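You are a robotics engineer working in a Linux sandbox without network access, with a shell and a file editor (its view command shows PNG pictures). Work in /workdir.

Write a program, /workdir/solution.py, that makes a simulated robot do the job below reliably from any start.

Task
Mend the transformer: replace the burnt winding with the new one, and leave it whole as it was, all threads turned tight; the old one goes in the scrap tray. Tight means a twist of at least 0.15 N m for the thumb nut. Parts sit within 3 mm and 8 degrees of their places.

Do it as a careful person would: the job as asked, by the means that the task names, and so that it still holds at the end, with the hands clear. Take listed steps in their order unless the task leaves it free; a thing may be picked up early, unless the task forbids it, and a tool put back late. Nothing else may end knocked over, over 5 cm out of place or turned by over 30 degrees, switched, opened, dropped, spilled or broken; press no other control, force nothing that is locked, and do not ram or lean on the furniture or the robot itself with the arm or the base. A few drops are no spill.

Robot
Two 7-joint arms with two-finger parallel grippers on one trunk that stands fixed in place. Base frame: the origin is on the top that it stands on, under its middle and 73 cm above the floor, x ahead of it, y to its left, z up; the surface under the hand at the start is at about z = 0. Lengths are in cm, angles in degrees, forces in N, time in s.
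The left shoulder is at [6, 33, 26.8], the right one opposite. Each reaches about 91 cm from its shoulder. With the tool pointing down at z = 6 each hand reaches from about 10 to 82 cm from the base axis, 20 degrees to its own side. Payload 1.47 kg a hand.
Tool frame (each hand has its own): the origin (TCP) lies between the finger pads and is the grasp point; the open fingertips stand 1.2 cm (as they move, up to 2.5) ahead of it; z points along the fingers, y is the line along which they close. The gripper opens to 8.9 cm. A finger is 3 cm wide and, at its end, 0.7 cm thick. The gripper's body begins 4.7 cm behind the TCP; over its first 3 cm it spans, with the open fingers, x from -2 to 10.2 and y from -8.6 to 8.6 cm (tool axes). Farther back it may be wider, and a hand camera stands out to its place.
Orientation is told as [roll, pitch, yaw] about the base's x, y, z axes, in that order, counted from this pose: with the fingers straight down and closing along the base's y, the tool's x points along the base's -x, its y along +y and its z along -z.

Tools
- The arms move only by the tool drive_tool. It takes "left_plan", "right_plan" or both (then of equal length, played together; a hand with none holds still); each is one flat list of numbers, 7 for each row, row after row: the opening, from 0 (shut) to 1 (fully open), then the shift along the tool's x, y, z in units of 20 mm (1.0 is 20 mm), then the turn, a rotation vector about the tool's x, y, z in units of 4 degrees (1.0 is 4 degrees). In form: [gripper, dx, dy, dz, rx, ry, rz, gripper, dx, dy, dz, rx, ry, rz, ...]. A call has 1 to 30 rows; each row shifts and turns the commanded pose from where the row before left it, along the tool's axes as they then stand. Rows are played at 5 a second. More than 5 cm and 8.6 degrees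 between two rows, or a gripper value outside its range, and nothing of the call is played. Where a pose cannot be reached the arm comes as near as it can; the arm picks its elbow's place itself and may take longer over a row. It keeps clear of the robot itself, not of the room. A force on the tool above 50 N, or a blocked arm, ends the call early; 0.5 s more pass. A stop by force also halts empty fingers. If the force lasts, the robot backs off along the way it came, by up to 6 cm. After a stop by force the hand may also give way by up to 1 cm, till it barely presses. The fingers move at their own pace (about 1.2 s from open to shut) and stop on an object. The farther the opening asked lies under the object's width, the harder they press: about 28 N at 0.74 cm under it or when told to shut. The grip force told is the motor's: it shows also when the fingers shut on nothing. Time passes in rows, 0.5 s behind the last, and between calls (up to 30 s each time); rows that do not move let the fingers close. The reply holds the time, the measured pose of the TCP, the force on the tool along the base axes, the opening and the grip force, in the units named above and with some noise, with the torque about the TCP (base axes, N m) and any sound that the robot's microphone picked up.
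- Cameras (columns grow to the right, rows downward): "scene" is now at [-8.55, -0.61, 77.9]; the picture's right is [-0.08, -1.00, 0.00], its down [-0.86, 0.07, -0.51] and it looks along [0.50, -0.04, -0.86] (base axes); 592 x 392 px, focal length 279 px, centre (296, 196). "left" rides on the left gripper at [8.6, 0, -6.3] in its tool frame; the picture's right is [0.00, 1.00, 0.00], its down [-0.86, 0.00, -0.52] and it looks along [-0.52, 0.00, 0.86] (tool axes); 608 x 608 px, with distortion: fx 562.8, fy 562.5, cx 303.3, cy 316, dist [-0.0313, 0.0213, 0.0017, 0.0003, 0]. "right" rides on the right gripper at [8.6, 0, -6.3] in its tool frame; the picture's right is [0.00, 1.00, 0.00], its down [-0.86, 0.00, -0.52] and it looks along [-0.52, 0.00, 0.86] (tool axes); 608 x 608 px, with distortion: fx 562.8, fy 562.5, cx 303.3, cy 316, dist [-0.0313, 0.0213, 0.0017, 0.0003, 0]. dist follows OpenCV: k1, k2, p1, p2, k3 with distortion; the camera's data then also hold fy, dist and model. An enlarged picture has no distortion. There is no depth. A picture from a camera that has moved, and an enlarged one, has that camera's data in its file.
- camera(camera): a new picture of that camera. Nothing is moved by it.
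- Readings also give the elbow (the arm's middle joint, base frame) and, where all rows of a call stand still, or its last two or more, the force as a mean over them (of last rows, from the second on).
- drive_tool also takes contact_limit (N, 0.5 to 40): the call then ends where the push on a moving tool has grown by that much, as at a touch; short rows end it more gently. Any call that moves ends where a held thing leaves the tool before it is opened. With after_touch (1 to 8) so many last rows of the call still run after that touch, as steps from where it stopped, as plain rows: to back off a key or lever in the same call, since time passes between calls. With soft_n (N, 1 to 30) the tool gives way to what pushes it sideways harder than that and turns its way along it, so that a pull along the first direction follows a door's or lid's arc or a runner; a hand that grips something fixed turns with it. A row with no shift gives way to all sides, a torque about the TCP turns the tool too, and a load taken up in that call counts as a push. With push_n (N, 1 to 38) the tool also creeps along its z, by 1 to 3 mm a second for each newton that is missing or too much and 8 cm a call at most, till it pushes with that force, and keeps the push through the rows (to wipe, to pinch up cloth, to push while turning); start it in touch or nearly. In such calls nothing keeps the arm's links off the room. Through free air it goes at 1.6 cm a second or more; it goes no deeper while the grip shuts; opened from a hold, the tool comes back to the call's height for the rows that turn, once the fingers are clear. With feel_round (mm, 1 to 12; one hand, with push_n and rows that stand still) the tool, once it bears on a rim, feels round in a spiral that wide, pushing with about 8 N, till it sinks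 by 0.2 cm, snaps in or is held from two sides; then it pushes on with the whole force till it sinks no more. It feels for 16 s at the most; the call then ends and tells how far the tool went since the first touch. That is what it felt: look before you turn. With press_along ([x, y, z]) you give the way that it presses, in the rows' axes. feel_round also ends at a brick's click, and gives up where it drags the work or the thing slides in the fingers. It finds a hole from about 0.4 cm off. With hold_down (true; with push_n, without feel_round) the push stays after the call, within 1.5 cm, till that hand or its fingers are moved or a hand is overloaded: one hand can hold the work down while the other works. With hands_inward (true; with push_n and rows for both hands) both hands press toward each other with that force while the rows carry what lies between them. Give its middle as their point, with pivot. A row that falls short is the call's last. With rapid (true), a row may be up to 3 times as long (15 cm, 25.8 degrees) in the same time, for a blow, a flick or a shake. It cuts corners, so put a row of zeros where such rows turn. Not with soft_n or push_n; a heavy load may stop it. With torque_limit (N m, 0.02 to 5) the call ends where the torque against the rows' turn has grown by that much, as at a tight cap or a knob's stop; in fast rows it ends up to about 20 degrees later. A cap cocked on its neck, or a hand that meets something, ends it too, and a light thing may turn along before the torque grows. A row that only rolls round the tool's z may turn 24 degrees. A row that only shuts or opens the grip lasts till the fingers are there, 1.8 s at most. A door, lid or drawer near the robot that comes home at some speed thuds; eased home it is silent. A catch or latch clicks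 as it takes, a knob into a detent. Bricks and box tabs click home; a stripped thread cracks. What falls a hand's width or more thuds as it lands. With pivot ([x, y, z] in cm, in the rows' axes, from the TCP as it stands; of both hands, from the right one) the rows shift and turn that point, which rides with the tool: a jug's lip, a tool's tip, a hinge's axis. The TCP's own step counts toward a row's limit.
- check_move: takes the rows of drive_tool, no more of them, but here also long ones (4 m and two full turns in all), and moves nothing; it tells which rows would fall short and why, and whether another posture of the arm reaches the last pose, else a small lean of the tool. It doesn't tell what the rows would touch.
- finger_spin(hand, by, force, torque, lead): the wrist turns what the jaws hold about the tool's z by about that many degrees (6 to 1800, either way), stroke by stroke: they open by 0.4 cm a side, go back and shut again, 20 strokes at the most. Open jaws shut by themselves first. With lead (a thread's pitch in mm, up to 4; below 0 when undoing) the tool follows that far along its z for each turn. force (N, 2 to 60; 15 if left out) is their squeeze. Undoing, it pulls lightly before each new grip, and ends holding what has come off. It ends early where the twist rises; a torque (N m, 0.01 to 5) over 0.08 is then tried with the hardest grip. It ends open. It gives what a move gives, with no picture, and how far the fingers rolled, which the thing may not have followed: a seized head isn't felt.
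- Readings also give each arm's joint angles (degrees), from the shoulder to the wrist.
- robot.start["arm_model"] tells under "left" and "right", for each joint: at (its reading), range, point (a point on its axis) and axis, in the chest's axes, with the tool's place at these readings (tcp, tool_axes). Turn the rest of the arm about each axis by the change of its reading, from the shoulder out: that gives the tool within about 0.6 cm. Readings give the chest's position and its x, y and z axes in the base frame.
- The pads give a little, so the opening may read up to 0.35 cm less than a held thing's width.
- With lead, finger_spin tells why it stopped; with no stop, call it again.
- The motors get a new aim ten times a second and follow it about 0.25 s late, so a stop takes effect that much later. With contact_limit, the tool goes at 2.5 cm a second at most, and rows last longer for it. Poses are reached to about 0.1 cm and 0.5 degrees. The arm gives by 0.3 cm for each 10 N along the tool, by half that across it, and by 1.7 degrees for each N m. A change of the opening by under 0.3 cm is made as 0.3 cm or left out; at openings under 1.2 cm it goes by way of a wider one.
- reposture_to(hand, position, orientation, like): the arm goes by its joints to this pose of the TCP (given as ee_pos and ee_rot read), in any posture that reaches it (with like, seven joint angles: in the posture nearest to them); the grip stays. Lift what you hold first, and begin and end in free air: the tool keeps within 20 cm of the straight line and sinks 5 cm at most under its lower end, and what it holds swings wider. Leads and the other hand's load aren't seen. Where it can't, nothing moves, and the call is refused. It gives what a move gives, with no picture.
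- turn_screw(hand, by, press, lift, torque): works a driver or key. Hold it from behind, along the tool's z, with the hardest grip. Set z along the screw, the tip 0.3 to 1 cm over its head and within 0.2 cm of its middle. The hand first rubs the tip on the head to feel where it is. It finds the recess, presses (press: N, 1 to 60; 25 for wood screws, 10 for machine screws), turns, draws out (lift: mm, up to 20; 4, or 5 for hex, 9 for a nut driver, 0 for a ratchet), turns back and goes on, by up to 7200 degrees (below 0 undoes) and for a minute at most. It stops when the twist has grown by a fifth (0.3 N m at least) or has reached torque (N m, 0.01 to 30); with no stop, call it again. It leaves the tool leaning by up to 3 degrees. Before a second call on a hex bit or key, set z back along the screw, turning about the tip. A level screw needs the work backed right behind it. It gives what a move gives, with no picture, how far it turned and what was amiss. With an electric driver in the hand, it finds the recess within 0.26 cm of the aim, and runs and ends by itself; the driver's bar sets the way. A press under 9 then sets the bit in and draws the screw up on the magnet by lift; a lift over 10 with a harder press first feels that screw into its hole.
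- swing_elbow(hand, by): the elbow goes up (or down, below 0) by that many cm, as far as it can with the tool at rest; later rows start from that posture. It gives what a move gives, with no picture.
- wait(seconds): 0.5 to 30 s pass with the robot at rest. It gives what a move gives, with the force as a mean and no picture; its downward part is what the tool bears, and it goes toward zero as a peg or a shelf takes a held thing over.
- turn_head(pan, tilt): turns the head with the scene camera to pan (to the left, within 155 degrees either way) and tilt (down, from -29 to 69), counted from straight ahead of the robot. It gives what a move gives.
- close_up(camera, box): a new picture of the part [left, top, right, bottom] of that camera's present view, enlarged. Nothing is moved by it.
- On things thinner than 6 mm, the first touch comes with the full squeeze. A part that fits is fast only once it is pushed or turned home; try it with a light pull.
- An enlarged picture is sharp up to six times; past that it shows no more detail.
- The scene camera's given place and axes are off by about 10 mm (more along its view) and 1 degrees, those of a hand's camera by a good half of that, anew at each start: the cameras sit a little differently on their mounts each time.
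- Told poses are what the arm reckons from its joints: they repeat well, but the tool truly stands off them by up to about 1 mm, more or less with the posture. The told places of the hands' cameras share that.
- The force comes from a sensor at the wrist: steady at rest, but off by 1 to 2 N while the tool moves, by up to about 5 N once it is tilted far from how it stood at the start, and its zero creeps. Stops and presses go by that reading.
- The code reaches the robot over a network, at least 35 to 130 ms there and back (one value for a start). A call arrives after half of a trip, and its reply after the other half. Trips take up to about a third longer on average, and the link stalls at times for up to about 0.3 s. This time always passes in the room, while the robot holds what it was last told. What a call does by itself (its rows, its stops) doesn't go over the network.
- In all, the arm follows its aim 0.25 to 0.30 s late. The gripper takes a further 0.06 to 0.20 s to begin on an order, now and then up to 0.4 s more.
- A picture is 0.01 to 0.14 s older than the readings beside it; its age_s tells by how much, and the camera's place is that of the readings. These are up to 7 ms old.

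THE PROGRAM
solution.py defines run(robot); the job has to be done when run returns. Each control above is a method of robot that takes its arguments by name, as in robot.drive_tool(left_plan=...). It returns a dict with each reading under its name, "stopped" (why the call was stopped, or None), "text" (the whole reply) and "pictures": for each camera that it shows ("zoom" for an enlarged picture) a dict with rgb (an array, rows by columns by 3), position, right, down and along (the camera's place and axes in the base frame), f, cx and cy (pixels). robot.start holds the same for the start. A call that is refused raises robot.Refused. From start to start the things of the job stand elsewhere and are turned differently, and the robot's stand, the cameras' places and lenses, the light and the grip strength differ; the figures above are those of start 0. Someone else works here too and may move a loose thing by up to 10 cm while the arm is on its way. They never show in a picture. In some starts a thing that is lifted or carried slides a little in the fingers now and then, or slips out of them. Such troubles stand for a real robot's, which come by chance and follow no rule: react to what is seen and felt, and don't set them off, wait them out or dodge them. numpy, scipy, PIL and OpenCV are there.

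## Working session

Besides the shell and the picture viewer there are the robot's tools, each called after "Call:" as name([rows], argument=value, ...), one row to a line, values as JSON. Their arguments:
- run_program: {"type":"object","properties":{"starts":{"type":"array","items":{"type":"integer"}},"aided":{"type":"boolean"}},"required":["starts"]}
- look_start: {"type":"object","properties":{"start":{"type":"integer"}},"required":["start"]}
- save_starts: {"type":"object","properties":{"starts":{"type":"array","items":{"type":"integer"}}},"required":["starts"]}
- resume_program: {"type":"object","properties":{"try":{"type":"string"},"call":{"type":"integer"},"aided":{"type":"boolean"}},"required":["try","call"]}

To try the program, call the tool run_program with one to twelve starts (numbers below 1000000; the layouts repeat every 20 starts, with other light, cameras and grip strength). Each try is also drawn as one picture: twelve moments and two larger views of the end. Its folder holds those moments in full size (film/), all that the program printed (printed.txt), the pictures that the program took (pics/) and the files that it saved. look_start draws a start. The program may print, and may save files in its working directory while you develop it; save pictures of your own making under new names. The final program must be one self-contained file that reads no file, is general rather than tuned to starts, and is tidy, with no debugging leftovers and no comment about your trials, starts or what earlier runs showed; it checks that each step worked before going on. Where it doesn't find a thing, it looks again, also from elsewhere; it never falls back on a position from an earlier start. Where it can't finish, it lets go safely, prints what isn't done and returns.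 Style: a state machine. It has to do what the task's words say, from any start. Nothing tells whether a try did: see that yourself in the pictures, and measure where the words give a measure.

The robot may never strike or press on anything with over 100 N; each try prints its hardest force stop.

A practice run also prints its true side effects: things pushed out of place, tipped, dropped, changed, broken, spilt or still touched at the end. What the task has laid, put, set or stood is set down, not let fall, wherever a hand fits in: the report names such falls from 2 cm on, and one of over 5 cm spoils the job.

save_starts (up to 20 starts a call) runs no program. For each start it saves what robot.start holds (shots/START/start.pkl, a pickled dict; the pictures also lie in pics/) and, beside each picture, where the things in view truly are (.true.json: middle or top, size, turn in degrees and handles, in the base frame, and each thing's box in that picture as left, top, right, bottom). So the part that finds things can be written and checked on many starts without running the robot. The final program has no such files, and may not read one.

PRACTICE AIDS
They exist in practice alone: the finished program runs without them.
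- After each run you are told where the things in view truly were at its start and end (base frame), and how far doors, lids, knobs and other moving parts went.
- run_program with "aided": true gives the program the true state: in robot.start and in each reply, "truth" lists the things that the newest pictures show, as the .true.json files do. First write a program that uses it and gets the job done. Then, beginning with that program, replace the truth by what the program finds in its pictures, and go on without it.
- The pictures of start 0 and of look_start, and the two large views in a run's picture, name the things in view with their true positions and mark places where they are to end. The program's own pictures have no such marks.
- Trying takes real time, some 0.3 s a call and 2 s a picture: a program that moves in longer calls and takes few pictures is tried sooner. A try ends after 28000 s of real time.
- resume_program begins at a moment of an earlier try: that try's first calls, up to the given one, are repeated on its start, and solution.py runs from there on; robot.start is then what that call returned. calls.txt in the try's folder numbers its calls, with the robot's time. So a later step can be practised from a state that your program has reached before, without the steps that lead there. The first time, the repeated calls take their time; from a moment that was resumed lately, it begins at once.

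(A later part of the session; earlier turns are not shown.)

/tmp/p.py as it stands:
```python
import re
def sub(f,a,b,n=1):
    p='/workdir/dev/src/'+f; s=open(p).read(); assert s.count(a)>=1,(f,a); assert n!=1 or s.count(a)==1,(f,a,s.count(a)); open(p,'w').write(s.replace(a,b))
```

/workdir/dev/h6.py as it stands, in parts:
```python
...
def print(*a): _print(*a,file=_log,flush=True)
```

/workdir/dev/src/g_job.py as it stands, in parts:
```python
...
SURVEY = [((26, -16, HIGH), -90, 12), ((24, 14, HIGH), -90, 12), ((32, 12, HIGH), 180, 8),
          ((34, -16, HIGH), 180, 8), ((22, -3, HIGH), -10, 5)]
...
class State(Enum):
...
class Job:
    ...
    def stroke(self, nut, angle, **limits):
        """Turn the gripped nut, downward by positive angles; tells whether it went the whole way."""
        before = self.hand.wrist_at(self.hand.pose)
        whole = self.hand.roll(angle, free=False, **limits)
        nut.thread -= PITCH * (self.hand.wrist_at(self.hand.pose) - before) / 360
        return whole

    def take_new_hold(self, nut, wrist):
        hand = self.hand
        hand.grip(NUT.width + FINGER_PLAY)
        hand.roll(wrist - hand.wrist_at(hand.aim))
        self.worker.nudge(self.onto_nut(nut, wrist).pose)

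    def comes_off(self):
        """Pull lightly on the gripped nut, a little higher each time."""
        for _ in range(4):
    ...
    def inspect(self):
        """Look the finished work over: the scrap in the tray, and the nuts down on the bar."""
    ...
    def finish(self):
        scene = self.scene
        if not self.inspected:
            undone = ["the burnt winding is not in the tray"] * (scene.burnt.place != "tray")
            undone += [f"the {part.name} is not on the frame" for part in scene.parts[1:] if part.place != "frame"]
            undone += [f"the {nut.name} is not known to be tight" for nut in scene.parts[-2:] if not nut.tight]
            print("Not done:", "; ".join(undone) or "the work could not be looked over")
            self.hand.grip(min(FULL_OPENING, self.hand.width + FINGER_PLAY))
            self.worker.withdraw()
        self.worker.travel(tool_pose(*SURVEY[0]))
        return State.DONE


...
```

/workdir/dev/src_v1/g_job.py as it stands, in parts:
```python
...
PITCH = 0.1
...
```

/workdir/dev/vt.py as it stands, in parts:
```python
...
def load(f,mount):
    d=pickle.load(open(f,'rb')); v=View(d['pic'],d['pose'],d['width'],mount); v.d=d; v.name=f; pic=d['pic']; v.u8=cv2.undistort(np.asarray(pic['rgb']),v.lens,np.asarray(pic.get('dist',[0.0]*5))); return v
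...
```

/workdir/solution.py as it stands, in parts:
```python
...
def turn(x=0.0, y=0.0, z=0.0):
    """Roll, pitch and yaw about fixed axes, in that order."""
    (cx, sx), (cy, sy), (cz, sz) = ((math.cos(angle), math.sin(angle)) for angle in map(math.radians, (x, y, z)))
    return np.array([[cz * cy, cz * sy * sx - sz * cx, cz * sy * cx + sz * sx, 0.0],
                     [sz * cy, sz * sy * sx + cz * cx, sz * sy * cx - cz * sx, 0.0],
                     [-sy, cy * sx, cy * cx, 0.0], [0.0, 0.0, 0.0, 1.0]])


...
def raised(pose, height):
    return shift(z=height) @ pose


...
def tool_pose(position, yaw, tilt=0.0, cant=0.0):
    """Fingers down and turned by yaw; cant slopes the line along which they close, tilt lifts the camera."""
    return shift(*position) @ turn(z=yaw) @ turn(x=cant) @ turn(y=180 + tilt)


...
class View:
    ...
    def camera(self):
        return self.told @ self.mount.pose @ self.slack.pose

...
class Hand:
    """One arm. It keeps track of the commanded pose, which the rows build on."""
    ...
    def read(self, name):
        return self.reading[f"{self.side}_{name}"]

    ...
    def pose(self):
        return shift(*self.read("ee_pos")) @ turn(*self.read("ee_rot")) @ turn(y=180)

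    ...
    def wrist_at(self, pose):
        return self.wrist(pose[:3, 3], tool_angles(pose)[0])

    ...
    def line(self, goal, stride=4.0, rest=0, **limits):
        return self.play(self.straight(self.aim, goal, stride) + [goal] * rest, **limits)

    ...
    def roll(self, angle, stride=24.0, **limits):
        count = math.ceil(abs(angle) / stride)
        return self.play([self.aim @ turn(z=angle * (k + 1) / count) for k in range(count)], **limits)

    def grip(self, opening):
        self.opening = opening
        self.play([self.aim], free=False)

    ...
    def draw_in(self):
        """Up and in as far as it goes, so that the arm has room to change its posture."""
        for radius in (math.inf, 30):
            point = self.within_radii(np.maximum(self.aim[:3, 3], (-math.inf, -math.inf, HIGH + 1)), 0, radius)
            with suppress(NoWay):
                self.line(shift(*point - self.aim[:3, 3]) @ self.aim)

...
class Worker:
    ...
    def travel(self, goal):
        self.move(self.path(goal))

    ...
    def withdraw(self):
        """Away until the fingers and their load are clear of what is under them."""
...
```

View /workdir/runs/029_start46/film.png

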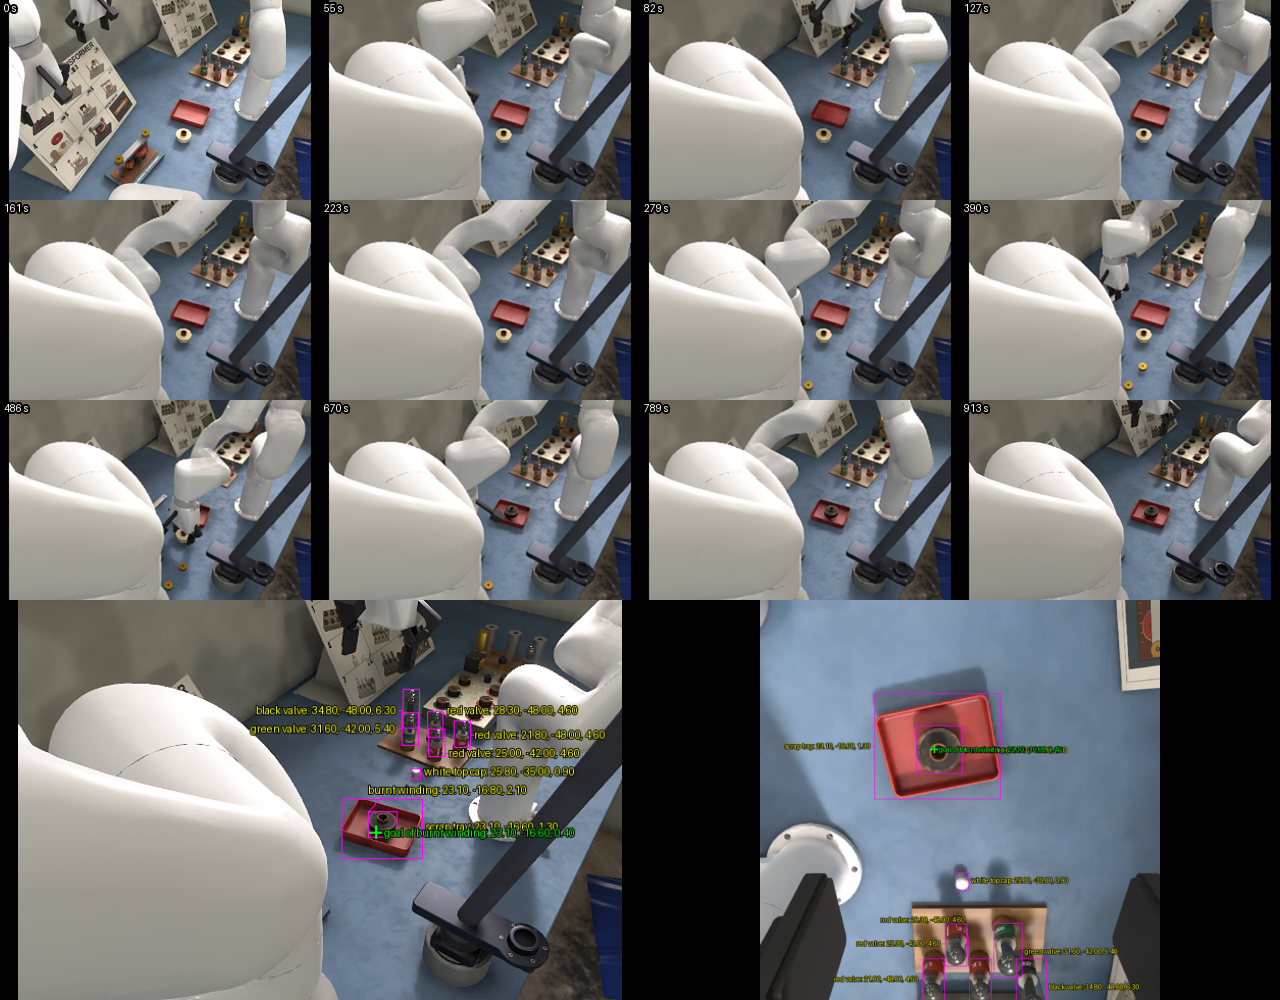

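```bash
cd /workdir; for s in 52 55; do echo START $s; grep -E '^==|confirm.*transformer' runs/029_start$s/log.txt | sed -E 's/call=.*//; s/.*confirm (True|False) (\[[0-9.]*\]) transformer mid=(\[[^]]*\]) yaw=([-0-9.]*).*TRUE (\[[^]]*\]).*/      \2 \3 \4 T \5/' | tr '\n' ' ' | sed 's/== /\n/g' | cut -c1-200 | tail -n +6; done
```

```text
START 52
search new winding        [0.78] [25.60,8.12,5.29] -89.9 T [25.8, 8.0, 5.3] 
unscrew second thumb nut        [0.83] [25.62,8.10,5.30] -89.8 T [25.8, 8.0, 5.3] 
set_down second thumb nut  
unscrew first thumb nut        [0.77] [25.56,8.10,5.24] -89.3 T [25.7, 8.0, 5.3] 
set_down first thumb nut  
pick clamp bar        [0.8] [25.50,8.08,5.22] -89.9 T [25.7, 8.0, 5.3] 
set_down clamp bar  
pick upper core        [0.81] [25.49,8.10,5.27] -89.9 T [25.7, 8.0, 5.3] 
set_down upper core  
pick collar        [0.82] [25.49,8.09,5.26] -89.9 T [25.7, 8.0, 5.3] 
set_down collar  
pick burnt winding        [0.84] [25.50,8.09,5.27] -89.9 T [25.7, 8.0, 5.3] 
set_down burnt winding  
pick new winding  
insert new winding        [0.86] [25.48,8.11,5.27] -89.8 T [25.7, 8.0, 5.3]       [0.76] [25.46,8.12,5.28] -90.0 T [25.7, 8.0, 5.3]       [0.82] [25.47,8.12,5.25] -89.8 T [25.7, 8.0, 5.3] 
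pick collar  
insert collar        [0.84] [25.46,8.06,5.19] -89.9 T [25.7, 8.0, 5.3]       [0.77] [25.49,8.07,5.20] -89.9 T [25.7, 8.0, 5.3]       [0.83] [25.48,8.08,5.24] -89.9 T [25.7, 8.0, 5.3] 
pick upper core  
insert upper core        [0.85] [25.50,8.07,5.18] -89.9 T [25.7, 8.0, 5.3]       [0.76] [25.47,8.07,5.20] -90.0 T [25.7, 8.0, 5.3]       [0.79] [25.47,8.08,5.23] -89.9 T [25.7, 8.0, 5.3] 
pick clamp bar  
insert clamp bar        [0.77] [25.49,8.09,5.24] -89.9 T [25.7, 8.0, 5.3]       [0.77] [25.50,8.10,5.20] -90.0 T [25.7, 8.0, 5.3] 
pick first thumb nut  
insert first thumb nut        [0.78] [25.46,8.07,5.34] -89.9 T [25.7, 8.0, 5.3] 
screw_down first thumb nut        [0.78] [25.41,8.06,5.32] -90.1 T [25.6, 8.0, 5.3] 
pick second thumb nut  
insert second thumb nut        [0.75] [25.39,8.01,5.28] -90.6 T [25.6, 7.9, 5.3] 
screw_down second thumb nut        [0.76] [25.38,8.00,5.28] -90.6 T [25.6, 7.9, 5.3] 
inspect   
finish   
START 55
search new winding        [0.75] [25.67,3.08,5.21] -90.0 T [25.8, 3.0, 5.3] 
unscrew second thumb nut        [0.86] [25.88,3.03,5.26] -89.9 T [25.8, 3.0, 5.3] 
set_down second thumb nut  
unscrew first thumb nut        [0.81] [25.85,3.07,5.33] -89.7 T [25.8, 3.0, 5.3] 
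set_down first thumb nut  
pick clamp bar        [0.84] [25.79,3.03,5.27] -90.0 T [25.8, 3.0, 5.3] 
set_down clamp bar  
pick upper core        [0.84] [25.80,3.05,5.28] -90.0 T [25.8, 3.0, 5.3] 
set_down upper core  
pick collar        [0.86] [25.78,3.05,5.29] -89.9 T [25.8, 3.0, 5.3] 
set_down collar  
pick burnt winding        [0.84] [25.81,3.08,5.32] -89.9 T [25.8, 3.0, 5.3] 
set_down burnt winding  
pick new winding  
insert new winding        [0.85] [25.78,3.03,5.18] -89.8 T [25.8, 3.0, 5.3]       [0.72] [25.76,3.03,5.24] -89.8 T [25.8, 3.0, 5.3]       [0.8] [25.79,3.04,5.21] -89.9 T [25.8, 3.0, 5.3] 
pick collar  
insert collar        [0.82] [25.78,3.06,5.23] -89.9 T [25.8, 3.0, 5.3]       [0.74] [25.80,3.03,5.26] -90.0 T [25.8, 3.0, 5.3]       [0.84] [25.79,3.04,5.26] -89.9 T [25.8, 3.0, 5.3] 
pick upper core  
insert upper core        [0.86] [25.80,3.05,5.23] -90.0 T [25.8, 3.0, 5.3]       [0.85] [25.77,3.04,5.24] -90.1 T [25.8, 3.0, 5.3]       [0.82] [25.82,3.01,5.26] -90.0 T [25.8, 3.0, 5.3] 
pick clamp bar  
insert clamp bar        [0.87] [25.80,3.04,5.24] -90.0 T [25.8, 3.0, 5.3]       [0.78] [25.80,3.03,5.25] -89.9 T [25.8, 3.0, 5.3]       [0.79] [25.80,3.08,5.25] -90.0 T [25.8, 3.0, 5.3] 
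pick first thumb nut  
insert first thumb nut        [0.74] [25.79,3.03,5.33] -90.1 T [25.8, 3.0, 5.3] 
screw_down first thumb nut        [0.76] [25.75,3.00,5.31] -90.5 T [25.7, 3.0, 5.3] 
pick second thumb nut  
insert second thumb nut        [0.77] [25.72,2.92,5.28] -90.6 T [25.7, 2.9, 5.3] 
screw_down second thumb nut        [0.79] [25.66,2.96,5.27] -90.2 T [25.6, 3.0, 5.3] 
inspect   
finish   
```

```bash
cd /workdir; ls runs/029_start55 runs/029_start55/film | grep -v pkl; python3 - <<'EOF'
from PIL import Image
im=Image.open('/workdir/runs/029_start55/film.png'); print(im.size)
im.crop((0,600,1280,1000)).resize((1920,600),Image.LANCZOS).save('/tmp/z.png')
import pickle,glob
f=sorted(glob.glob('/workdir/runs/029_start55/v*inspect.pkl'))[-1]
d=pickle.load(open(f,'rb'))
for t in d['truth']: print({k:v for k,v in t.items() if k not in('box',)})
f=sorted(glob.glob('/workdir/runs/029_start46/v*inspect.pkl'))[-1]
d=pickle.load(open(f,'rb'))
for t in d['truth']: print(t['name'],t.get('centre'),t.get('yaw'),t.get('tilt'))
EOF
```

```text
runs/029_start55:
calls.txt
film
film.png
log.txt
pics
printed.txt
solution.py

runs/029_start55/film:
00_0s.png
01_45s.png
02_73s.png
03_113s.png
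04_170s.png
05_217s.png
06_305s.png
07_382s.png
08_530s.png
09_726s.png
10_810s.png
11_908s.png
(1280, 1000)
{'name': 'copper coil', 'centre': [25.5, 5.2, 5.1], 'size': [2.8, 2.8, 3.4], 'yaw': -90.0, 'tilt': 0, 'foot_top_z': [3.4, 6.8]}
{'name': 'new winding', 'centre': [25.6, 0.8, 5.1], 'size': [5.2, 5.2, 3.4], 'yaw': 103.0, 'tilt': 0, 'foot_top_z': [3.4, 6.8]}
{'name': 'red insulating collar', 'centre': [25.6, 0.8, 6.3], 'size': [4.8, 4.8, 0.8], 'yaw': -86.0, 'tilt': 0, 'foot_top_z': [5.9, 6.7]}
{'name': 'upper ferrite core', 'centre': [25.6, 3.0, 6.8], 'size': [6.2, 1.8, 3.6], 'yaw': -89.0, 'tilt': 0, 'foot_top_z': [5.0, 8.6]}
{'name': 'clamp bar', 'centre': [25.6, 3.0, 9.1], 'size': [14.4, 2.0, 1.0], 'yaw': -90.0, 'tilt': 0, 'foot_top_z': [8.6, 9.6]}
{'name': 'thumb nut', 'centre': [25.6, 9.0, 10.3], 'size': [2.6, 2.6, 1.4], 'yaw': -104.0, 'tilt': 0, 'foot_top_z': [9.6, 11.0]}
{'name': 'thumb nut', 'centre': [25.6, -3.0, 10.3], 'size': [2.6, 2.6, 1.4], 'yaw': -104.0, 'tilt': 0, 'foot_top_z': [9.6, 11.0]}
{'name': 'burnt winding', 'centre': [27.2, -21.2, 2.1], 'size': [5.2, 5.2, 3.4], 'yaw': 162.0, 'tilt': 0, 'foot_top_z': [0.4, 3.8]}
{'name': 'scrap', 'top': [27.1, -21.2, 0.4], 'size': [9.4, 12.4], 'yaw': -52.0}
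{'name': 'transformer frame', 'centre': [25.6, 3.0, 5.3], 'size': [17.0, 11.0, 10.6], 'yaw': -90.0, 'tilt': 0, 'foot_top_z': [0.0, 10.6]}
{'name': 'leaflet', 'centre': [49.3, -2.2, 13.3], 'size': [42.0, 19.3, 26.5], 'yaw': -90.0, 'tilt': 0, 'foot_top_z': [0.0, 26.5]}
{'name': 'scrap tray', 'centre': [27.1, -21.2, 1.3], 'size': [10.0, 13.0, 2.5], 'yaw': -52.0, 'tilt': 0, 'foot_top_z': [0.0, 2.5]}
copper coil [25.5, 15.1, 5.1] -89.0 0
new winding [25.6, 10.7, 5.1] -3.0 0
red insulating collar [25.5, 10.8, 6.3] -93.0 0
upper ferrite core [25.5, 13.0, 6.8] -89.0 0
clamp bar [25.5, 13.0, 9.1] -89.0 0
thumb nut [25.4, 19.0, 10.3] -100.0 0
thumb nut [25.6, 7.0, 10.3] -48.0 0
burnt winding [23.1, -16.8, 2.1] -47.0 0
scrap None -79.0 None
transformer frame [25.5, 13.0, 5.3] -89.0 0
leaflet [49.4, 12.3, 13.3] -78.0 0
scrap tray [23.1, -16.6, 1.3] -79.0 0
```

View /tmp/z.png

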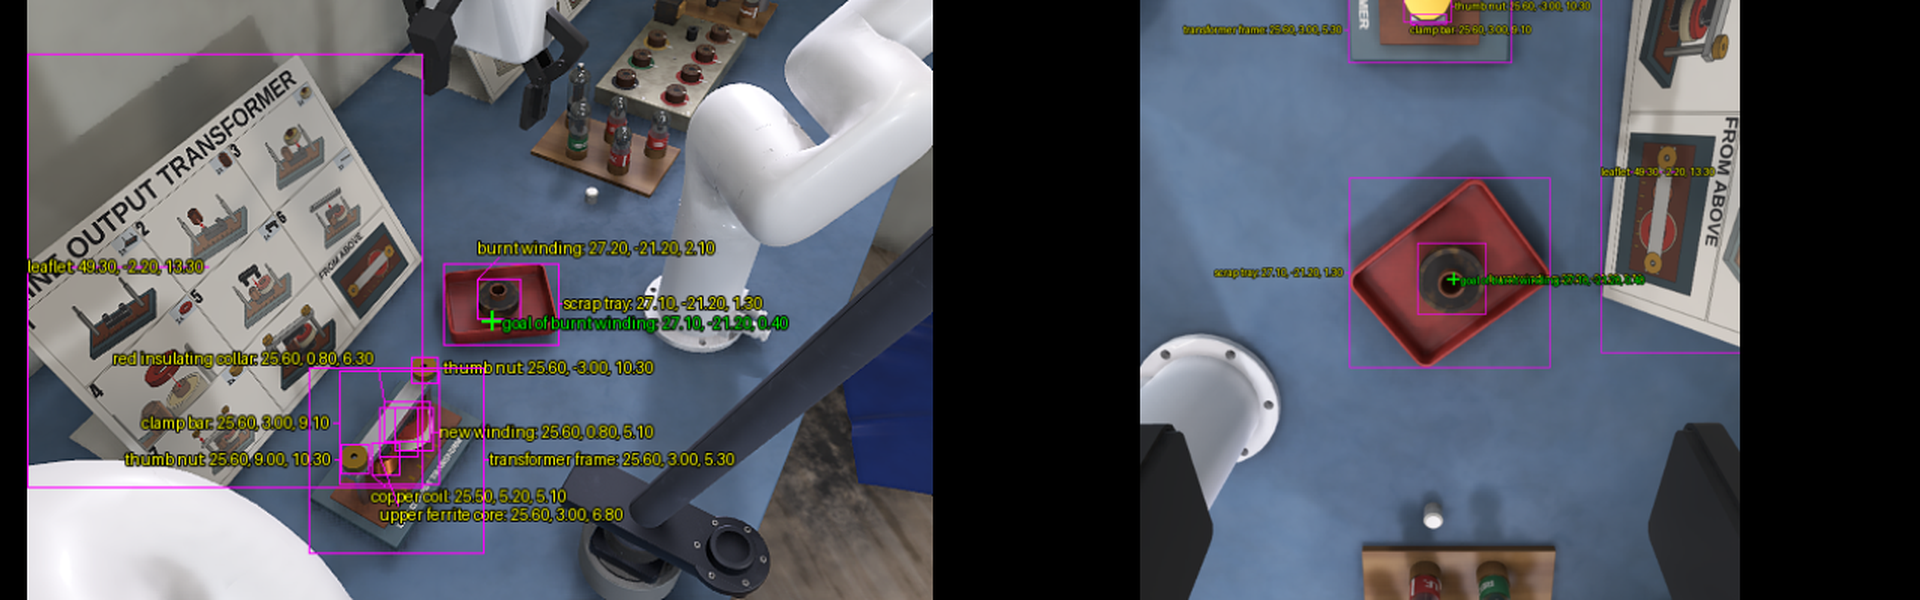

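```bash
cd /workdir; grep -n '^==' runs/029_start46/log.txt | cut -c1-70 | tr '\n' ';'; echo; awk '/^== insert first thumb nut/,/^== pick second/' runs/029_start46/log.txt | grep -v check_move | sed -E 's/ J=\[[^]]*\]//; s/t=[0-9.]* //' | cut -c1-230
```

```text
1:== stow  call=0 real=0;9:== survey  call=7 real=4;26:== calibrate  call=22 real=65;40:== search scrap tray call=34 real=86;55:== search new winding call=46 real=101;71:== unscrew second thumb nut call=58 real=116;173:== set_down second thumb nut call=155 real=192;184:== unscrew first thumb nut call=162 real=198;263:== set_down first thumb nut call=236 real=257;274:== pick clamp bar call=243 real=264;286:== set_down clamp bar call=251 real=273;297:== pick upper core call=258 real=279;309:== set_down upper core call=266 real=286;320:== pick collar call=273 real=292;332:== set_down collar call=281 real=298;343:== pick burnt winding call=288 real=305;355:== set_down burnt winding call=296 real=313;367:== pick new winding call=303 real=320;377:== insert new winding call=310 real=326;397:== pick collar call=321 real=336;407:== insert collar call=328 real=342;427:== pick upper core call=339 real=353;437:== insert upper core call=346 real=358;457:== pick clamp bar call=357 real=368;467:== insert clamp bar call=364 real=372;482:== pick first thumb nut call=372 real=380;492:== insert first thumb nut call=379 real=384;528:== screw_down first thumb nut call=409 real=405;595:== pick second thumb nut call=471 real=464;605:== insert second thumb nut call=478 real=468;638:== screw_down second thumb nut call=505 real=487;710:== inspect  call=572 real=560;728:== finish  call=587 real=572;
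== insert first thumb nut call=379 real=384
   # span (-135, 135)
   # best 0.1s [25.66,7.09,13.04] [14.99,-0.02,-0.34] w 2.55 play 1.3 cost 1 wrist -131 room 1.63
400 D {right: 27} p=[25.73,7.1,14.77] r=[-0.2,0.2,14.9] F=[0.6,0.7,-0.2] M=[-0.12,0.1,0.0] w=2.56 g=27.6 
401 camera v046_insert
   # confirm True [0.84] transformer mid=[25.66,12.99,5.30] yaw=-90.1 lean=0.3 TRUE [25.8, 13.0, 5.3] yaw=-90.0 tilerr=[-0.14,-0.01,0.00]
   # grip True [0.93, 0.46] in_hand [0.13,0.04,2.83] tilt [0.44,-0.01] first thumb nut mid=[25.58,7.09,12.64] yaw=104.9 lean=0.3 TRUE [25.7, 7.1, 12.6] yaw=-21.0 tilerr=[-0.12,-0.01,0.04]
402 D {right: 2} p=[25.81,7.02,14.75] r=[-0.2,0.2,14.9] F=[0.4,0.6,-0.6] M=[-0.1,0.06,0.0] w=2.56 g=27.8 
403 D {right: 8, contact_limit: 5} p=[25.75,6.99,13.07] r=[-0.2,0.2,14.8] F=[0.9,0.3,0.4] M=[-0.07,0.08,-0.02] w=2.56 g=27.9 stopped in row 8 (right hand): the force on the tool changed by as much as was asked; the commanded pose 
   # touch first thumb nut above 0.02
404 D {right: 30} p=[25.71,6.99,12.99] r=[-0.4,0.5,147.4] F=[6.0,-1.0,1.3] M=[-0.23,0.0,0.02] w=2.56 g=28.2 
405 D {right: 5} p=[25.73,7.02,12.98] r=[-0.3,0.4,108.6] F=[3.2,-1.8,1.7] M=[-0.15,0.06,0.01] w=2.56 g=27.2 
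406 D {right: 3} p=[25.73,7.02,12.98] r=[-0.3,0.4,108.5] F=[4.2,0.1,-2.7] M=[-0.1,0.0,0.01] w=2.56 g=28.3 
407 D {right: 3} p=[25.69,7.01,12.98] r=[-0.3,0.4,108.5] F=[4.6,1.9,-6.6] M=[-0.07,-0.04,-0.02] w=2.56 g=27.7 
408 D {right: 1} p=[25.69,7.01,12.97] r=[-0.3,0.4,108.4] F=[0.6,0.8,0.0] M=[-0.13,0.08,-0.01] w=3.88 g=0.0 
409 D {right: 2} p=[25.55,7.16,14.5] r=[-0.3,0.4,108.4] F=[0.7,0.9,-0.3] M=[-0.14,0.09,-0.01] w=3.88 g=0.1 
== screw_down first thumb nut call=409 real=405
   # span (-135, 135)
   # best 0.1s [25.62,6.99,12.93] [18.86,-0.00,0.00] w 2.55 play 1.3 cost 0 wrist -135 room 1.63
430 D {right: 30} p=[25.55,7.2,16.5] r=[0.0,0.3,-61.9] F=[0.7,0.9,-0.1] M=[-0.14,0.1,-0.01] w=3.88 g=0.1 
431 D {right: 16} p=[25.56,7.09,14.95] r=[0.0,0.0,19.0] F=[0.7,0.8,0.2] M=[-0.13,0.1,-0.01] w=3.88 g=0.0 
432 camera v047_screw_down
   # confirm True [0.84] transformer mid=[25.61,12.96,5.30] yaw=-90.3 lean=0.2 TRUE [25.7, 13.0, 5.3] yaw=-90.0 tilerr=[-0.09,-0.04,0.00]
   # seated [0.84, 0.93] first thumb nut mid=[25.58,6.96,10.86] yaw=-90.3 lean=0.1 TRUE [25.7, 7.0, 10.8] yaw=71.0 tilerr=[-0.12,-0.04,0.06]
433 D {right: 2} p=[25.58,7.09,14.97] r=[0.0,-0.1,19.0] F=[0.8,0.5,-0.2] M=[-0.08,0.11,0.0] w=3.88 g=0.0 
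434 D {right: 5, contact_limit: 6} p=[25.55,6.99,12.95] r=[0.0,0.0,19.0] F=[0.7,0.8,0.3] M=[-0.13,0.11,0.0] w=3.88 g=0.0 
435 D {right: 1} p=[25.58,6.92,12.96] r=[-0.1,0.0,19.0] F=[1.4,-1.8,0.7] M=[-0.16,0.11,-0.01] w=2.56 g=27.4 
436 D {right: 12, torque_limit: 0.06} p=[25.75,6.86,12.88] r=[-0.1,0.2,108.6] F=[4.2,0.5,-0.2] M=[-0.15,0.11,0.01] w=2.56 g=27.9 
437 D {right: 1} p=[25.55,6.98,12.97] r=[-0.1,0.2,108.5] F=[0.7,0.9,-0.2] M=[-0.14,0.1,0.0] w=3.88 g=0.1 
438 D {right: 12} p=[25.61,7.01,12.95] r=[0.1,0.2,18.9] F=[0.3,0.8,-0.2] M=[-0.12,0.04,0.0] w=3.88 g=0.1 
439 D {right: 2} p=[25.6,6.97,12.82] r=[0.2,-0.2,18.6] F=[0.4,1.1,-0.1] M=[-0.16,0.05,0.0] w=3.88 g=0.0 
440 D {right: 1} p=[25.6,6.93,12.9] r=[0.2,-0.2,18.6] F=[1.3,0.0,0.8] M=[-0.17,0.09,0.01] w=2.56 g=27.6 
441 D {right: 12, torque_limit: 0.06} p=[25.73,6.9,12.84] r=[-0.3,0.1,108.4] F=[3.7,0.8,0.2] M=[-0.15,0.09,0.01] w=2.56 g=27.9 
442 D {right: 1} p=[25.57,6.9,12.82] r=[-0.3,0.1,108.9] F=[0.8,1.0,0.0] M=[-0.17,0.12,0.0] w=3.84 g=0.1 
443 D {right: 12} p=[25.58,6.95,12.85] r=[0.1,-0.1,19.3] F=[0.4,0.6,-0.6] M=[-0.11,0.05,0.0] w=3.84 g=0.2 
444 D {right: 2} p=[25.56,6.94,12.82] r=[0.1,-0.1,18.6] F=[0.7,0.7,-0.1] M=[-0.13,0.11,0.0] w=3.84 g=0.0 
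445 D {right: 1} p=[25.57,6.92,12.82] r=[0.0,0.0,18.6] F=[0.9,-0.4,-0.1] M=[-0.13,0.08,0.0] w=2.56 g=27.9 
446 D {right: 12, torque_limit: 0.06} p=[25.72,6.88,12.76] r=[0.0,0.4,108.3] F=[3.9,-1.1,0.4] M=[-0.17,0.17,0.01] w=2.56 g=28.2 
447 D {right: 1} p=[25.53,6.98,12.74] r=[0.0,0.4,108.8] F=[0.9,1.0,-0.1] M=[-0.16,0.13,-0.01] w=3.84 g=0.1 
448 D {right: 12} p=[25.59,6.92,12.8] r=[0.0,-0.1,18.9] F=[0.5,0.8,-0.1] M=[-0.13,0.07,-0.01] w=3.84 g=0.1 
449 D {right: 2} p=[25.56,6.93,12.7] r=[0.0,-0.1,18.7] F=[0.7,0.8,0.0] M=[-0.13,0.1,0.0] w=3.84 g=0.1 
450 D {right: 1} p=[25.56,6.93,12.7] r=[0.0,-0.1,18.7] F=[0.6,1.3,0.2] M=[-0.15,0.09,0.0] w=2.53 g=28.0 
451 D {right: 12, torque_limit: 0.06} p=[25.75,6.83,12.63] r=[0.0,0.3,108.4] F=[4.1,0.3,-0.2] M=[-0.11,0.1,0.01] w=2.53 g=28.1 
452 D {right: 1} p=[25.52,6.94,12.73] r=[0.0,0.3,108.9] F=[0.7,0.8,0.3] M=[-0.13,0.1,-0.01] w=3.84 g=0.0 
453 D {right: 12} p=[25.49,6.94,12.72] r=[-0.2,-0.1,19.2] F=[1.0,0.9,0.0] M=[-0.14,0.13,-0.01] w=3.84 g=0.0 
454 D {right: 2} p=[25.61,7.0,12.65] r=[-0.2,-0.2,18.9] F=[0.6,0.5,0.3] M=[-0.08,0.08,-0.01] w=3.84 g=0.1 
455 D {right: 1} p=[25.63,6.95,12.65] r=[-0.3,-0.1,18.9] F=[1.2,-1.5,0.2] M=[-0.15,0.08,0.0] w=2.53 g=27.8 
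456 D {right: 12, torque_limit: 0.06} p=[25.73,6.9,12.55] r=[0.1,0.1,108.3] F=[4.0,1.3,0.0] M=[-0.06,0.06,0.02] w=2.53 g=27.9 
457 D {right: 1} p=[25.64,7.0,12.61] r=[0.1,0.1,108.8] F=[0.5,0.8,0.0] M=[-0.12,0.08,-0.01] w=3.84 g=0.0 
458 D {right: 12} p=[25.65,6.97,12.61] r=[0.0,0.0,18.8] F=[0.7,0.5,-0.4] M=[-0.08,0.11,-0.01] w=3.84 g=0.1 
459 D {right: 2} p=[25.65,6.97,12.61] r=[0.0,0.0,18.7] F=[0.6,0.7,0.1] M=[-0.11,0.09,0.0] w=3.84 g=0.2 
460 D {right: 1} p=[25.56,6.9,12.61] r=[0.0,0.0,18.8] F=[0.2,0.9,0.0] M=[-0.08,0.04,0.0] w=2.53 g=27.7 
461 D {right: 12, torque_limit: 0.06} p=[25.76,6.8,12.56] r=[0.0,0.1,108.4] F=[3.6,-0.1,0.0] M=[-0.13,0.07,0.02] w=2.53 g=28.0 
462 D {right: 1} p=[25.57,6.93,12.53] r=[0.1,0.1,108.9] F=[0.5,0.7,0.3] M=[-0.12,0.06,-0.01] w=3.84 g=0.1 
463 D {right: 12} p=[25.56,6.98,12.55] r=[0.0,-0.1,19.0] F=[0.7,0.6,0.1] M=[-0.1,0.11,-0.01] w=3.84 g=0.2 
464 D {right: 2} p=[25.57,6.98,12.54] r=[0.0,0.0,18.9] F=[0.9,0.4,0.4] M=[-0.07,0.14,-0.01] w=3.84 g=0.0 
465 D {right: 1} p=[25.58,6.94,12.44] r=[-0.1,0.0,18.9] F=[1.0,-0.6,0.2] M=[-0.12,0.07,0.01] w=2.53 g=27.7 
466 D {right: 12, torque_limit: 0.06} p=[25.75,6.85,12.36] r=[0.0,0.1,110.3] F=[1.1,0.4,0.3] M=[-0.11,0.11,-0.06] w=2.53 g=27.7 stopped in row 12 (right hand): the torque grew by the amount asked; the commanded pose is now the mea
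467 D {right: 1} p=[25.74,6.85,12.36] r=[0.0,0.1,110.4] F=[0.5,0.8,0.0] M=[-0.12,0.08,0.0] w=3.84 g=0.1 
468 D {right: 12} p=[25.72,6.84,12.36] r=[0.0,0.0,18.8] F=[0.3,0.2,0.3] M=[-0.06,0.04,0.0] w=3.84 g=0.0 
469 D {right: 2} p=[25.57,6.99,12.45] r=[0.0,0.0,18.7] F=[0.6,0.5,0.1] M=[-0.08,0.09,0.0] w=3.84 g=0.0 
470 finger_spin {hand: right, by: 60, force: 45, torque: 0.3, lead: 1.0} p=[25.53,6.97,12.42] r=[0.0,-0.1,-6.4] F=[0.5,0.7,0.0] M=[-0.12,0.08,0.0] w=3.84 g=0.1 fingers rolled: 19.0 | strokes: 2 | stopped: the twist at the wrist ro
471 D {right: 3} p=[25.48,6.99,14.45] r=[0.0,-0.1,-6.3] F=[0.5,0.7,-0.2] M=[-0.13,0.08,-0.01] w=3.84 g=0.0 
== pick second thumb nut call=471 real=464
```

```bash
cd /workdir; cp solution.py /tmp/keep.py; cat dev/src/[a-d]*.py > solution.py; cat >> solution.py <<'EOF'


def run(robot):
    hand = Hand(robot, "right", robot.start)
    hand.opening = 0.0
    def show(tag):
        r = hand.reading
        keys = ('clock', 'left_', 'right_', 'chest', 'head pan', 'right joints', 'left joints', 'taken')
        print(tag, r['clock'], r['right_ee_pos'], r['right_ee_rot'], r['right_wrist_force'], r['right_moment'][2],
              '|'.join(l for l in r['text'].split('\n') if not l.startswith(keys))[:230])
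    home = hand.aim
    show('start')
    for opts in ({}, dict(soft_n=1), dict(soft_n=1, torque_limit=0.06), dict(soft_n=2, torque_limit=0.06)):
        print(opts)
        for k in range(3):
            try:
                hand.roll(90, free=False, **opts)
            except robot.Refused as e:
                print('refused', e); break
            show('roll')
        hand.grip(3.85); show('open')
        hand.aim = hand.pose
        hand.roll(-135 - hand.wrist_at(hand.aim))
        home = raised(home, -0.075)
        hand.line(home, rest=1); hand.grip(0.0); show('shut')
EOF
python3 -c "import solution"; rm -rf __pycache__
```

```text
(no output)
```

Call:
resume_program(try="029_start46", call=435, aided=true)

```text
start 46: the program ran to its end; ended at 685 s after 28 calls; force stops 0; side effects: lt nut2 is still touched; picture: runs/030_start46/film.png
truly, at the start (base frame, cm): copper coil middle [25.8, 15.2, 5.1], turned -90.0 degrees; new winding middle [19.4, -5.6, 1.7], turned 9.0 degrees; red insulating collar middle [25.8, 10.8, 6.3], turned -90.0 degrees; upper ferrite core middle [25.8, 13.0, 6.8], turned -90.0 degrees; clamp bar middle [25.8, 13.0, 9.1], turned -90.0 degrees; thumb nut middle [25.8, 19.0, 10.3], turned -90.0 degrees; thumb nut middle [25.8, 7.0, 10.3], turned -90.0 degrees; burnt winding middle [25.8, 10.8, 5.1], turned -90.0 degrees; scrap top [23.1, -16.6, 0.4], turned -79.0 degrees; leaflet middle [49.4, 12.3, 13.3], turned -78.0 degrees; transformer frame middle [25.8, 13.0, 5.3], turned -90.0 degrees
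truly, at the end (base frame, cm): copper coil middle [25.7, 15.1, 5.1], turned -90.0 degrees; new winding middle [25.7, 10.7, 5.1], turned -4.0 degrees; red insulating collar middle [25.7, 10.7, 6.3], turned -95.0 degrees; upper ferrite core middle [25.7, 13.0, 6.8], turned -91.0 degrees; clamp bar middle [25.7, 13.0, 9.1], turned -90.0 degrees; thumb nut middle [13.1, 12.9, 0.7], turned -178.0 degrees; thumb nut middle [25.7, 7.0, 10.5], turned 69.0 degrees; burnt winding middle [23.1, -16.8, 2.1], turned -47.0 degrees; scrap top [23.1, -16.6, 0.4], turned -79.0 degrees; transformer frame middle [25.7, 13.0, 5.3], turned -90.0 degrees; leaflet middle [49.4, 12.3, 13.3], turned -78.0 degrees; scrap tray middle [23.1, -16.6, 1.3], turned -79.0 degrees; white top cap middle [25.8, -35.0, 0.9], turned 90.0 degrees
start 639.1 [25.6, 6.93, 12.93] [-0.1, 0.0, 19.0] [1.4, -1.8, 0.7] -0.01 
{}
roll 640.5 [25.66, 7.07, 12.93] [0.0, 0.1, -71.6] [2.2, 4.8, -0.1] 0.02 
roll 642.0 [25.83, 7.01, 12.92] [0.0, 0.2, -161.6] [4.9, 2.4, -0.1] 0.02 
roll 643.5 [25.73, 6.86, 12.88] [-0.3, 0.1, 108.3] [4.5, 0.5, 0.1] 0.01 
open 644.8 [25.62, 6.99, 12.93] [-0.3, 0.1, 108.8] [0.7, 0.8, 0.0] -0.01 
shut 650.3 [25.6, 6.94, 12.84] [-0.3, -0.1, 18.9] [1.0, -0.1, 0.1] 0.01 
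{'soft_n': 1}
roll 651.9 [25.66, 7.08, 12.8] [-0.1, 0.1, -71.1] [3.4, 4.1, 0.0] 0.02 
roll 653.4 [25.81, 7.01, 12.78] [-0.1, -0.1, -161.2] [2.7, -1.0, -0.3] 0.0 
roll 655.0 [25.73, 6.88, 12.76] [0.0, 0.1, 108.9] [-0.9, -1.2, -0.1] 0.01 
open 656.2 [25.87, 7.0, 12.93] [0.0, 0.1, 109.0] [0.5, 0.6, 0.0] -0.01 
shut 661.8 [25.62, 6.93, 12.8] [0.1, 0.1, 18.6] [1.1, -0.2, 0.1] 0.0 
{'soft_n': 1, 'torque_limit': 0.06}
roll 663.3 [25.66, 7.05, 12.77] [0.1, 0.1, -71.1] [1.6, 1.4, 0.0] -0.02 
roll 664.9 [25.8, 7.02, 12.75] [0.1, 0.2, -161.5] [2.1, -1.4, 0.5] 0.02 
roll 666.5 [25.74, 6.88, 12.73] [0.0, 0.2, 108.8] [-1.2, -1.2, 0.1] -0.02 
open 667.7 [25.81, 6.93, 12.82] [0.0, 0.2, 108.7] [0.5, 0.7, -0.2] 0.0 
shut 673.2 [25.6, 6.92, 12.72] [0.1, -0.2, 19.2] [0.2, 1.6, 0.0] 0.0 
{'soft_n': 2, 'torque_limit': 0.06}
roll 674.8 [25.65, 7.06, 12.68] [0.2, 0.2, -71.1] [2.0, 4.8, -0.1] 0.01 
roll 676.4 [25.77, 7.0, 12.69] [0.1, 0.1, -161.1] [2.9, -0.3, -0.1] 0.01 
roll 677.9 [25.74, 6.88, 12.64] [0.2, 0.5, 108.7] [0.7, -2.9, 0.2] 0.02 
open 679.2 [25.72, 7.09, 12.76] [-0.1, 0.0, 108.9] [0.6, 0.5, 0.0] -0.01 
shut 684.7 [25.6, 6.95, 12.65] [-0.3, -0.2, 19.0] [0.0, 3.7, -0.3] 0.01
```

```bash
cd /workdir; cat > /tmp/e.py <<'EOF'
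exec(open('/tmp/p.py').read())
sub('g_job.py','''        """Turn the gripped nut, downward by positive angles; tells whether it went the whole way."""
        before = self.hand.wrist_at(self.hand.pose)
        whole = self.hand.roll(angle, free=False, **limits)
        nut.thread -= PITCH * (self.hand.wrist_at(self.hand.pose) - before) / 360
        return whole
''','''        """Turn the gripped nut, downward by positive angles; tells whether it went the whole way.

        The hand gives a little and so circles round the nut's true axis, which is noted for the next hold.
        """
        hand, start = self.hand, self.hand.pose
        whole = hand.roll(angle, free=False, **limits)
        rolled = hand.wrist_at(hand.pose) - hand.wrist_at(start)
        nut.thread -= PITCH * rolled / 360
        if abs(rolled) > 50:
            swing = turn(z=-rolled)[:2, :2]
            axis = np.linalg.solve(np.eye(2) - swing, hand.pose[:2, 3] - swing @ start[:2, 3])
            nut.pose[:2, 3] += 0.7 * (axis - nut.pose[:2, 3])
        return whole
''')
sub('g_job.py','''            self.worker.withdraw()
        self.worker.travel(tool_pose(*SURVEY[0]))
        return State.DONE''','''            self.worker.withdraw()
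            self.hand.draw_in()
        return State.DONE''')
EOF
python3 /tmp/e.py; grep -h 'finger_spin.*by: 60' runs/029_start*/log.txt | sed -E 's/.*g=[0-9.]* J=\[[^]]*\]//' | sort | uniq -c; sed -n '465,472p' runs/029_start46/calls.txt | cut -c1-150
cat dev/src/[a-d]*.py > solution.py; cat >> solution.py <<'EOF'


def run(robot):
    hand = Hand(robot, "right", robot.start)
    keys = ('clock', 'left_', 'right_', 'chest', 'head pan', 'right joints', 'left joints', 'taken')
    def show(tag):
        r = hand.reading
        print(tag, r['right_ee_rot'], 'M', r['right_moment'], 'g', r['right_grip_force'],
              '|'.join(l for l in r['text'].split('\n') if not l.startswith(keys))[:200])
    def yaw():
        print('   nuts', [(t['centre'], t['yaw']) for t in robot.camera(camera='right')['truth'] if t['name'] == 'thumb nut'])
    yaw()
    for by, torque in ((30, 0.15), (30, 0.2), (30, 0.25), (-30, 0.1), (-30, 0.15), (-30, 0.2), (-30, 0.25), (-30, 0.3)):
        hand.reading = robot.finger_spin(hand='right', by=by, force=60, torque=torque, lead=math.copysign(1, by))
        show((by, torque)); yaw()
EOF
```

```text
      2  fingers rolled: 1.0 | strokes: 2 | stopped: the twist at the wrist rose to the torque asked for
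      2  fingers rolled: 10.0 | strokes: 2 | stopped: the twist at the wrist rose to the torque asked for
      1  fingers rolled: 11.0 | strokes: 2 | stopped: the twist at the wrist rose to the torque asked for
      1  fingers rolled: 17.0 | strokes: 2 | stopped: the twist at the wrist rose to the torque asked for
      1  fingers rolled: 19.0 | strokes: 2 | stopped: the twist at the wrist rose to the torque asked for
      1  fingers rolled: 20.0 | strokes: 2 | stopped: the twist at the wrist rose to the torque asked for
      1  fingers rolled: 27.0 | strokes: 2 | stopped: the twist at the wrist rose to the torque asked for
      1  fingers rolled: 30.0 | strokes: 2 | stopped: the twist at the wrist rose to the torque asked for
      3  fingers rolled: 46.0 | strokes: 2 | stopped: the twist at the wrist rose to the torque asked for
      1  fingers rolled: 47.0 | strokes: 2 | stopped: the twist at the wrist rose to the torque asked for
      1  fingers rolled: 48.0 | strokes: 2 | stopped: the twist at the wrist rose to the torque asked for
      1  fingers rolled: 51.0 | strokes: 2 | stopped: the twist at the wrist rose to the torque asked for
      1  fingers rolled: 60.0 | strokes: 1
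      3  fingers rolled: 60.0 | strokes: 2
      2  fingers rolled: 60.0 | strokes: 3
465 703.3 s drive_tool
466 707.5 s drive_tool
467 708.7 s drive_tool
468 711.9 s drive_tool
469 712.9 s drive_tool
470 726.7 s finger_spin
471 728.0 s drive_tool
472 728.2 s check_move
```

Call:
resume_program(try="029_start46", call=470, aided=true)

```text
start 46: the program ran to its end; ended at 826 s after 17 calls; force stops 0; side effects: none; picture: runs/031_start46/film.png
truly, at the start (base frame, cm): copper coil middle [25.8, 15.2, 5.1], turned -90.0 degrees; new winding middle [19.4, -5.6, 1.7], turned 9.0 degrees; red insulating collar middle [25.8, 10.8, 6.3], turned -90.0 degrees; upper ferrite core middle [25.8, 13.0, 6.8], turned -90.0 degrees; clamp bar middle [25.8, 13.0, 9.1], turned -90.0 degrees; thumb nut middle [25.8, 19.0, 10.3], turned -90.0 degrees; thumb nut middle [25.8, 7.0, 10.3], turned -90.0 degrees; burnt winding middle [25.8, 10.8, 5.1], turned -90.0 degrees; scrap top [23.1, -16.6, 0.4], turned -79.0 degrees; leaflet middle [49.4, 12.3, 13.3], turned -78.0 degrees; transformer frame middle [25.8, 13.0, 5.3], turned -90.0 degrees
truly, at the end (base frame, cm): copper coil middle [25.7, 15.1, 5.1], turned -90.0 degrees; new winding middle [25.7, 10.7, 5.1], turned -4.0 degrees; red insulating collar middle [25.6, 10.7, 6.3], turned -95.0 degrees; upper ferrite core middle [25.7, 13.0, 6.8], turned -91.0 degrees; clamp bar middle [25.7, 13.0, 9.1], turned -90.0 degrees; thumb nut middle [13.1, 12.9, 0.7], turned -178.0 degrees; thumb nut middle [25.7, 7.0, 10.3], turned 15.0 degrees; burnt winding middle [23.1, -16.8, 2.1], turned -47.0 degrees; scrap top [23.1, -16.6, 0.4], turned -79.0 degrees; transformer frame middle [25.7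, 13.0, 5.3], turned -90.0 degrees; leaflet middle [49.4, 12.3, 13.3], turned -78.0 degrees; scrap tray middle [23.1, -16.6, 1.3], turned -79.0 degrees; white top cap middle [25.8, -35.0, 0.9], turned 90.0 degrees
   nuts [([13.1, 12.9, 0.7], -178.0), ([25.7, 7.0, 10.3], -49.0)]
(30, 0.15) [0.0, -0.1, -5.9] M [-0.09, 0.05, 0.0] g 0.1 fingers rolled: 1.0|strokes: 2|stopped: the twist at the wrist rose to the torque asked for
   nuts [([13.1, 12.9, 0.7], -178.0), ([25.7, 7.0, 10.3], -49.0)]
(30, 0.2) [0.0, -0.1, -7.3] M [-0.09, 0.06, -0.01] g 0.0 fingers rolled: 1.0|strokes: 2|stopped: the twist at the wrist rose to the torque asked for
   nuts [([13.1, 12.9, 0.7], -178.0), ([25.7, 7.0, 10.3], -50.0)]
(30, 0.25) [0.0, -0.2, -7.6] M [-0.16, 0.11, 0.0] g 0.1 fingers rolled: 0.0|strokes: 2|stopped: the twist at the wrist rose to the torque asked for
   nuts [([13.1, 12.9, 0.7], -178.0), ([25.7, 7.0, 10.3], -50.0)]
(-30, 0.1) [-0.1, -0.2, -6.3] M [-0.1, 0.08, -0.01] g 0.0 fingers rolled: -1.0|strokes: 2|stopped: the twist at the wrist rose to the torque asked for
   nuts [([13.1, 12.9, 0.7], -178.0), ([25.7, 7.0, 10.3], -49.0)]
(-30, 0.15) [-0.1, -0.2, -4.5] M [-0.14, 0.08, -0.01] g 0.1 fingers rolled: 0.0|strokes: 2|stopped: the twist at the wrist rose to the torque asked for
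   nuts [([13.1, 12.9, 0.7], -178.0), ([25.7, 7.0, 10.3], -48.0)]
(-30, 0.2) [0.0, -0.2, 0.1] M [-0.11, 0.14, -0.01] g 0.1 fingers rolled: -1.0|strokes: 2|stopped: the twist at the wrist rose to the torque asked for
   nuts [([13.1, 12.9, 0.7], -178.0), ([25.7, 7.0, 10.3], -44.0)]
(-30, 0.25) [0.0, -0.2, 30.0] M [-0.13, 0.08, -0.01] g 0.0 fingers rolled: -30.0|strokes: 1
   nuts [([13.1, 12.9, 0.7], -178.0), ([25.7, 7.0, 10.3], -15.0)]
(-30, 0.3) [-0.2, -0.2, 4.8] M [-0.15, 0.1, -0.02] g 0.2 fingers rolled: -30.0|strokes: 1
   nuts [([13.1, 12.9, 0.7], -178.0), ([25.7, 7.0, 10.3], 15.0)]
```

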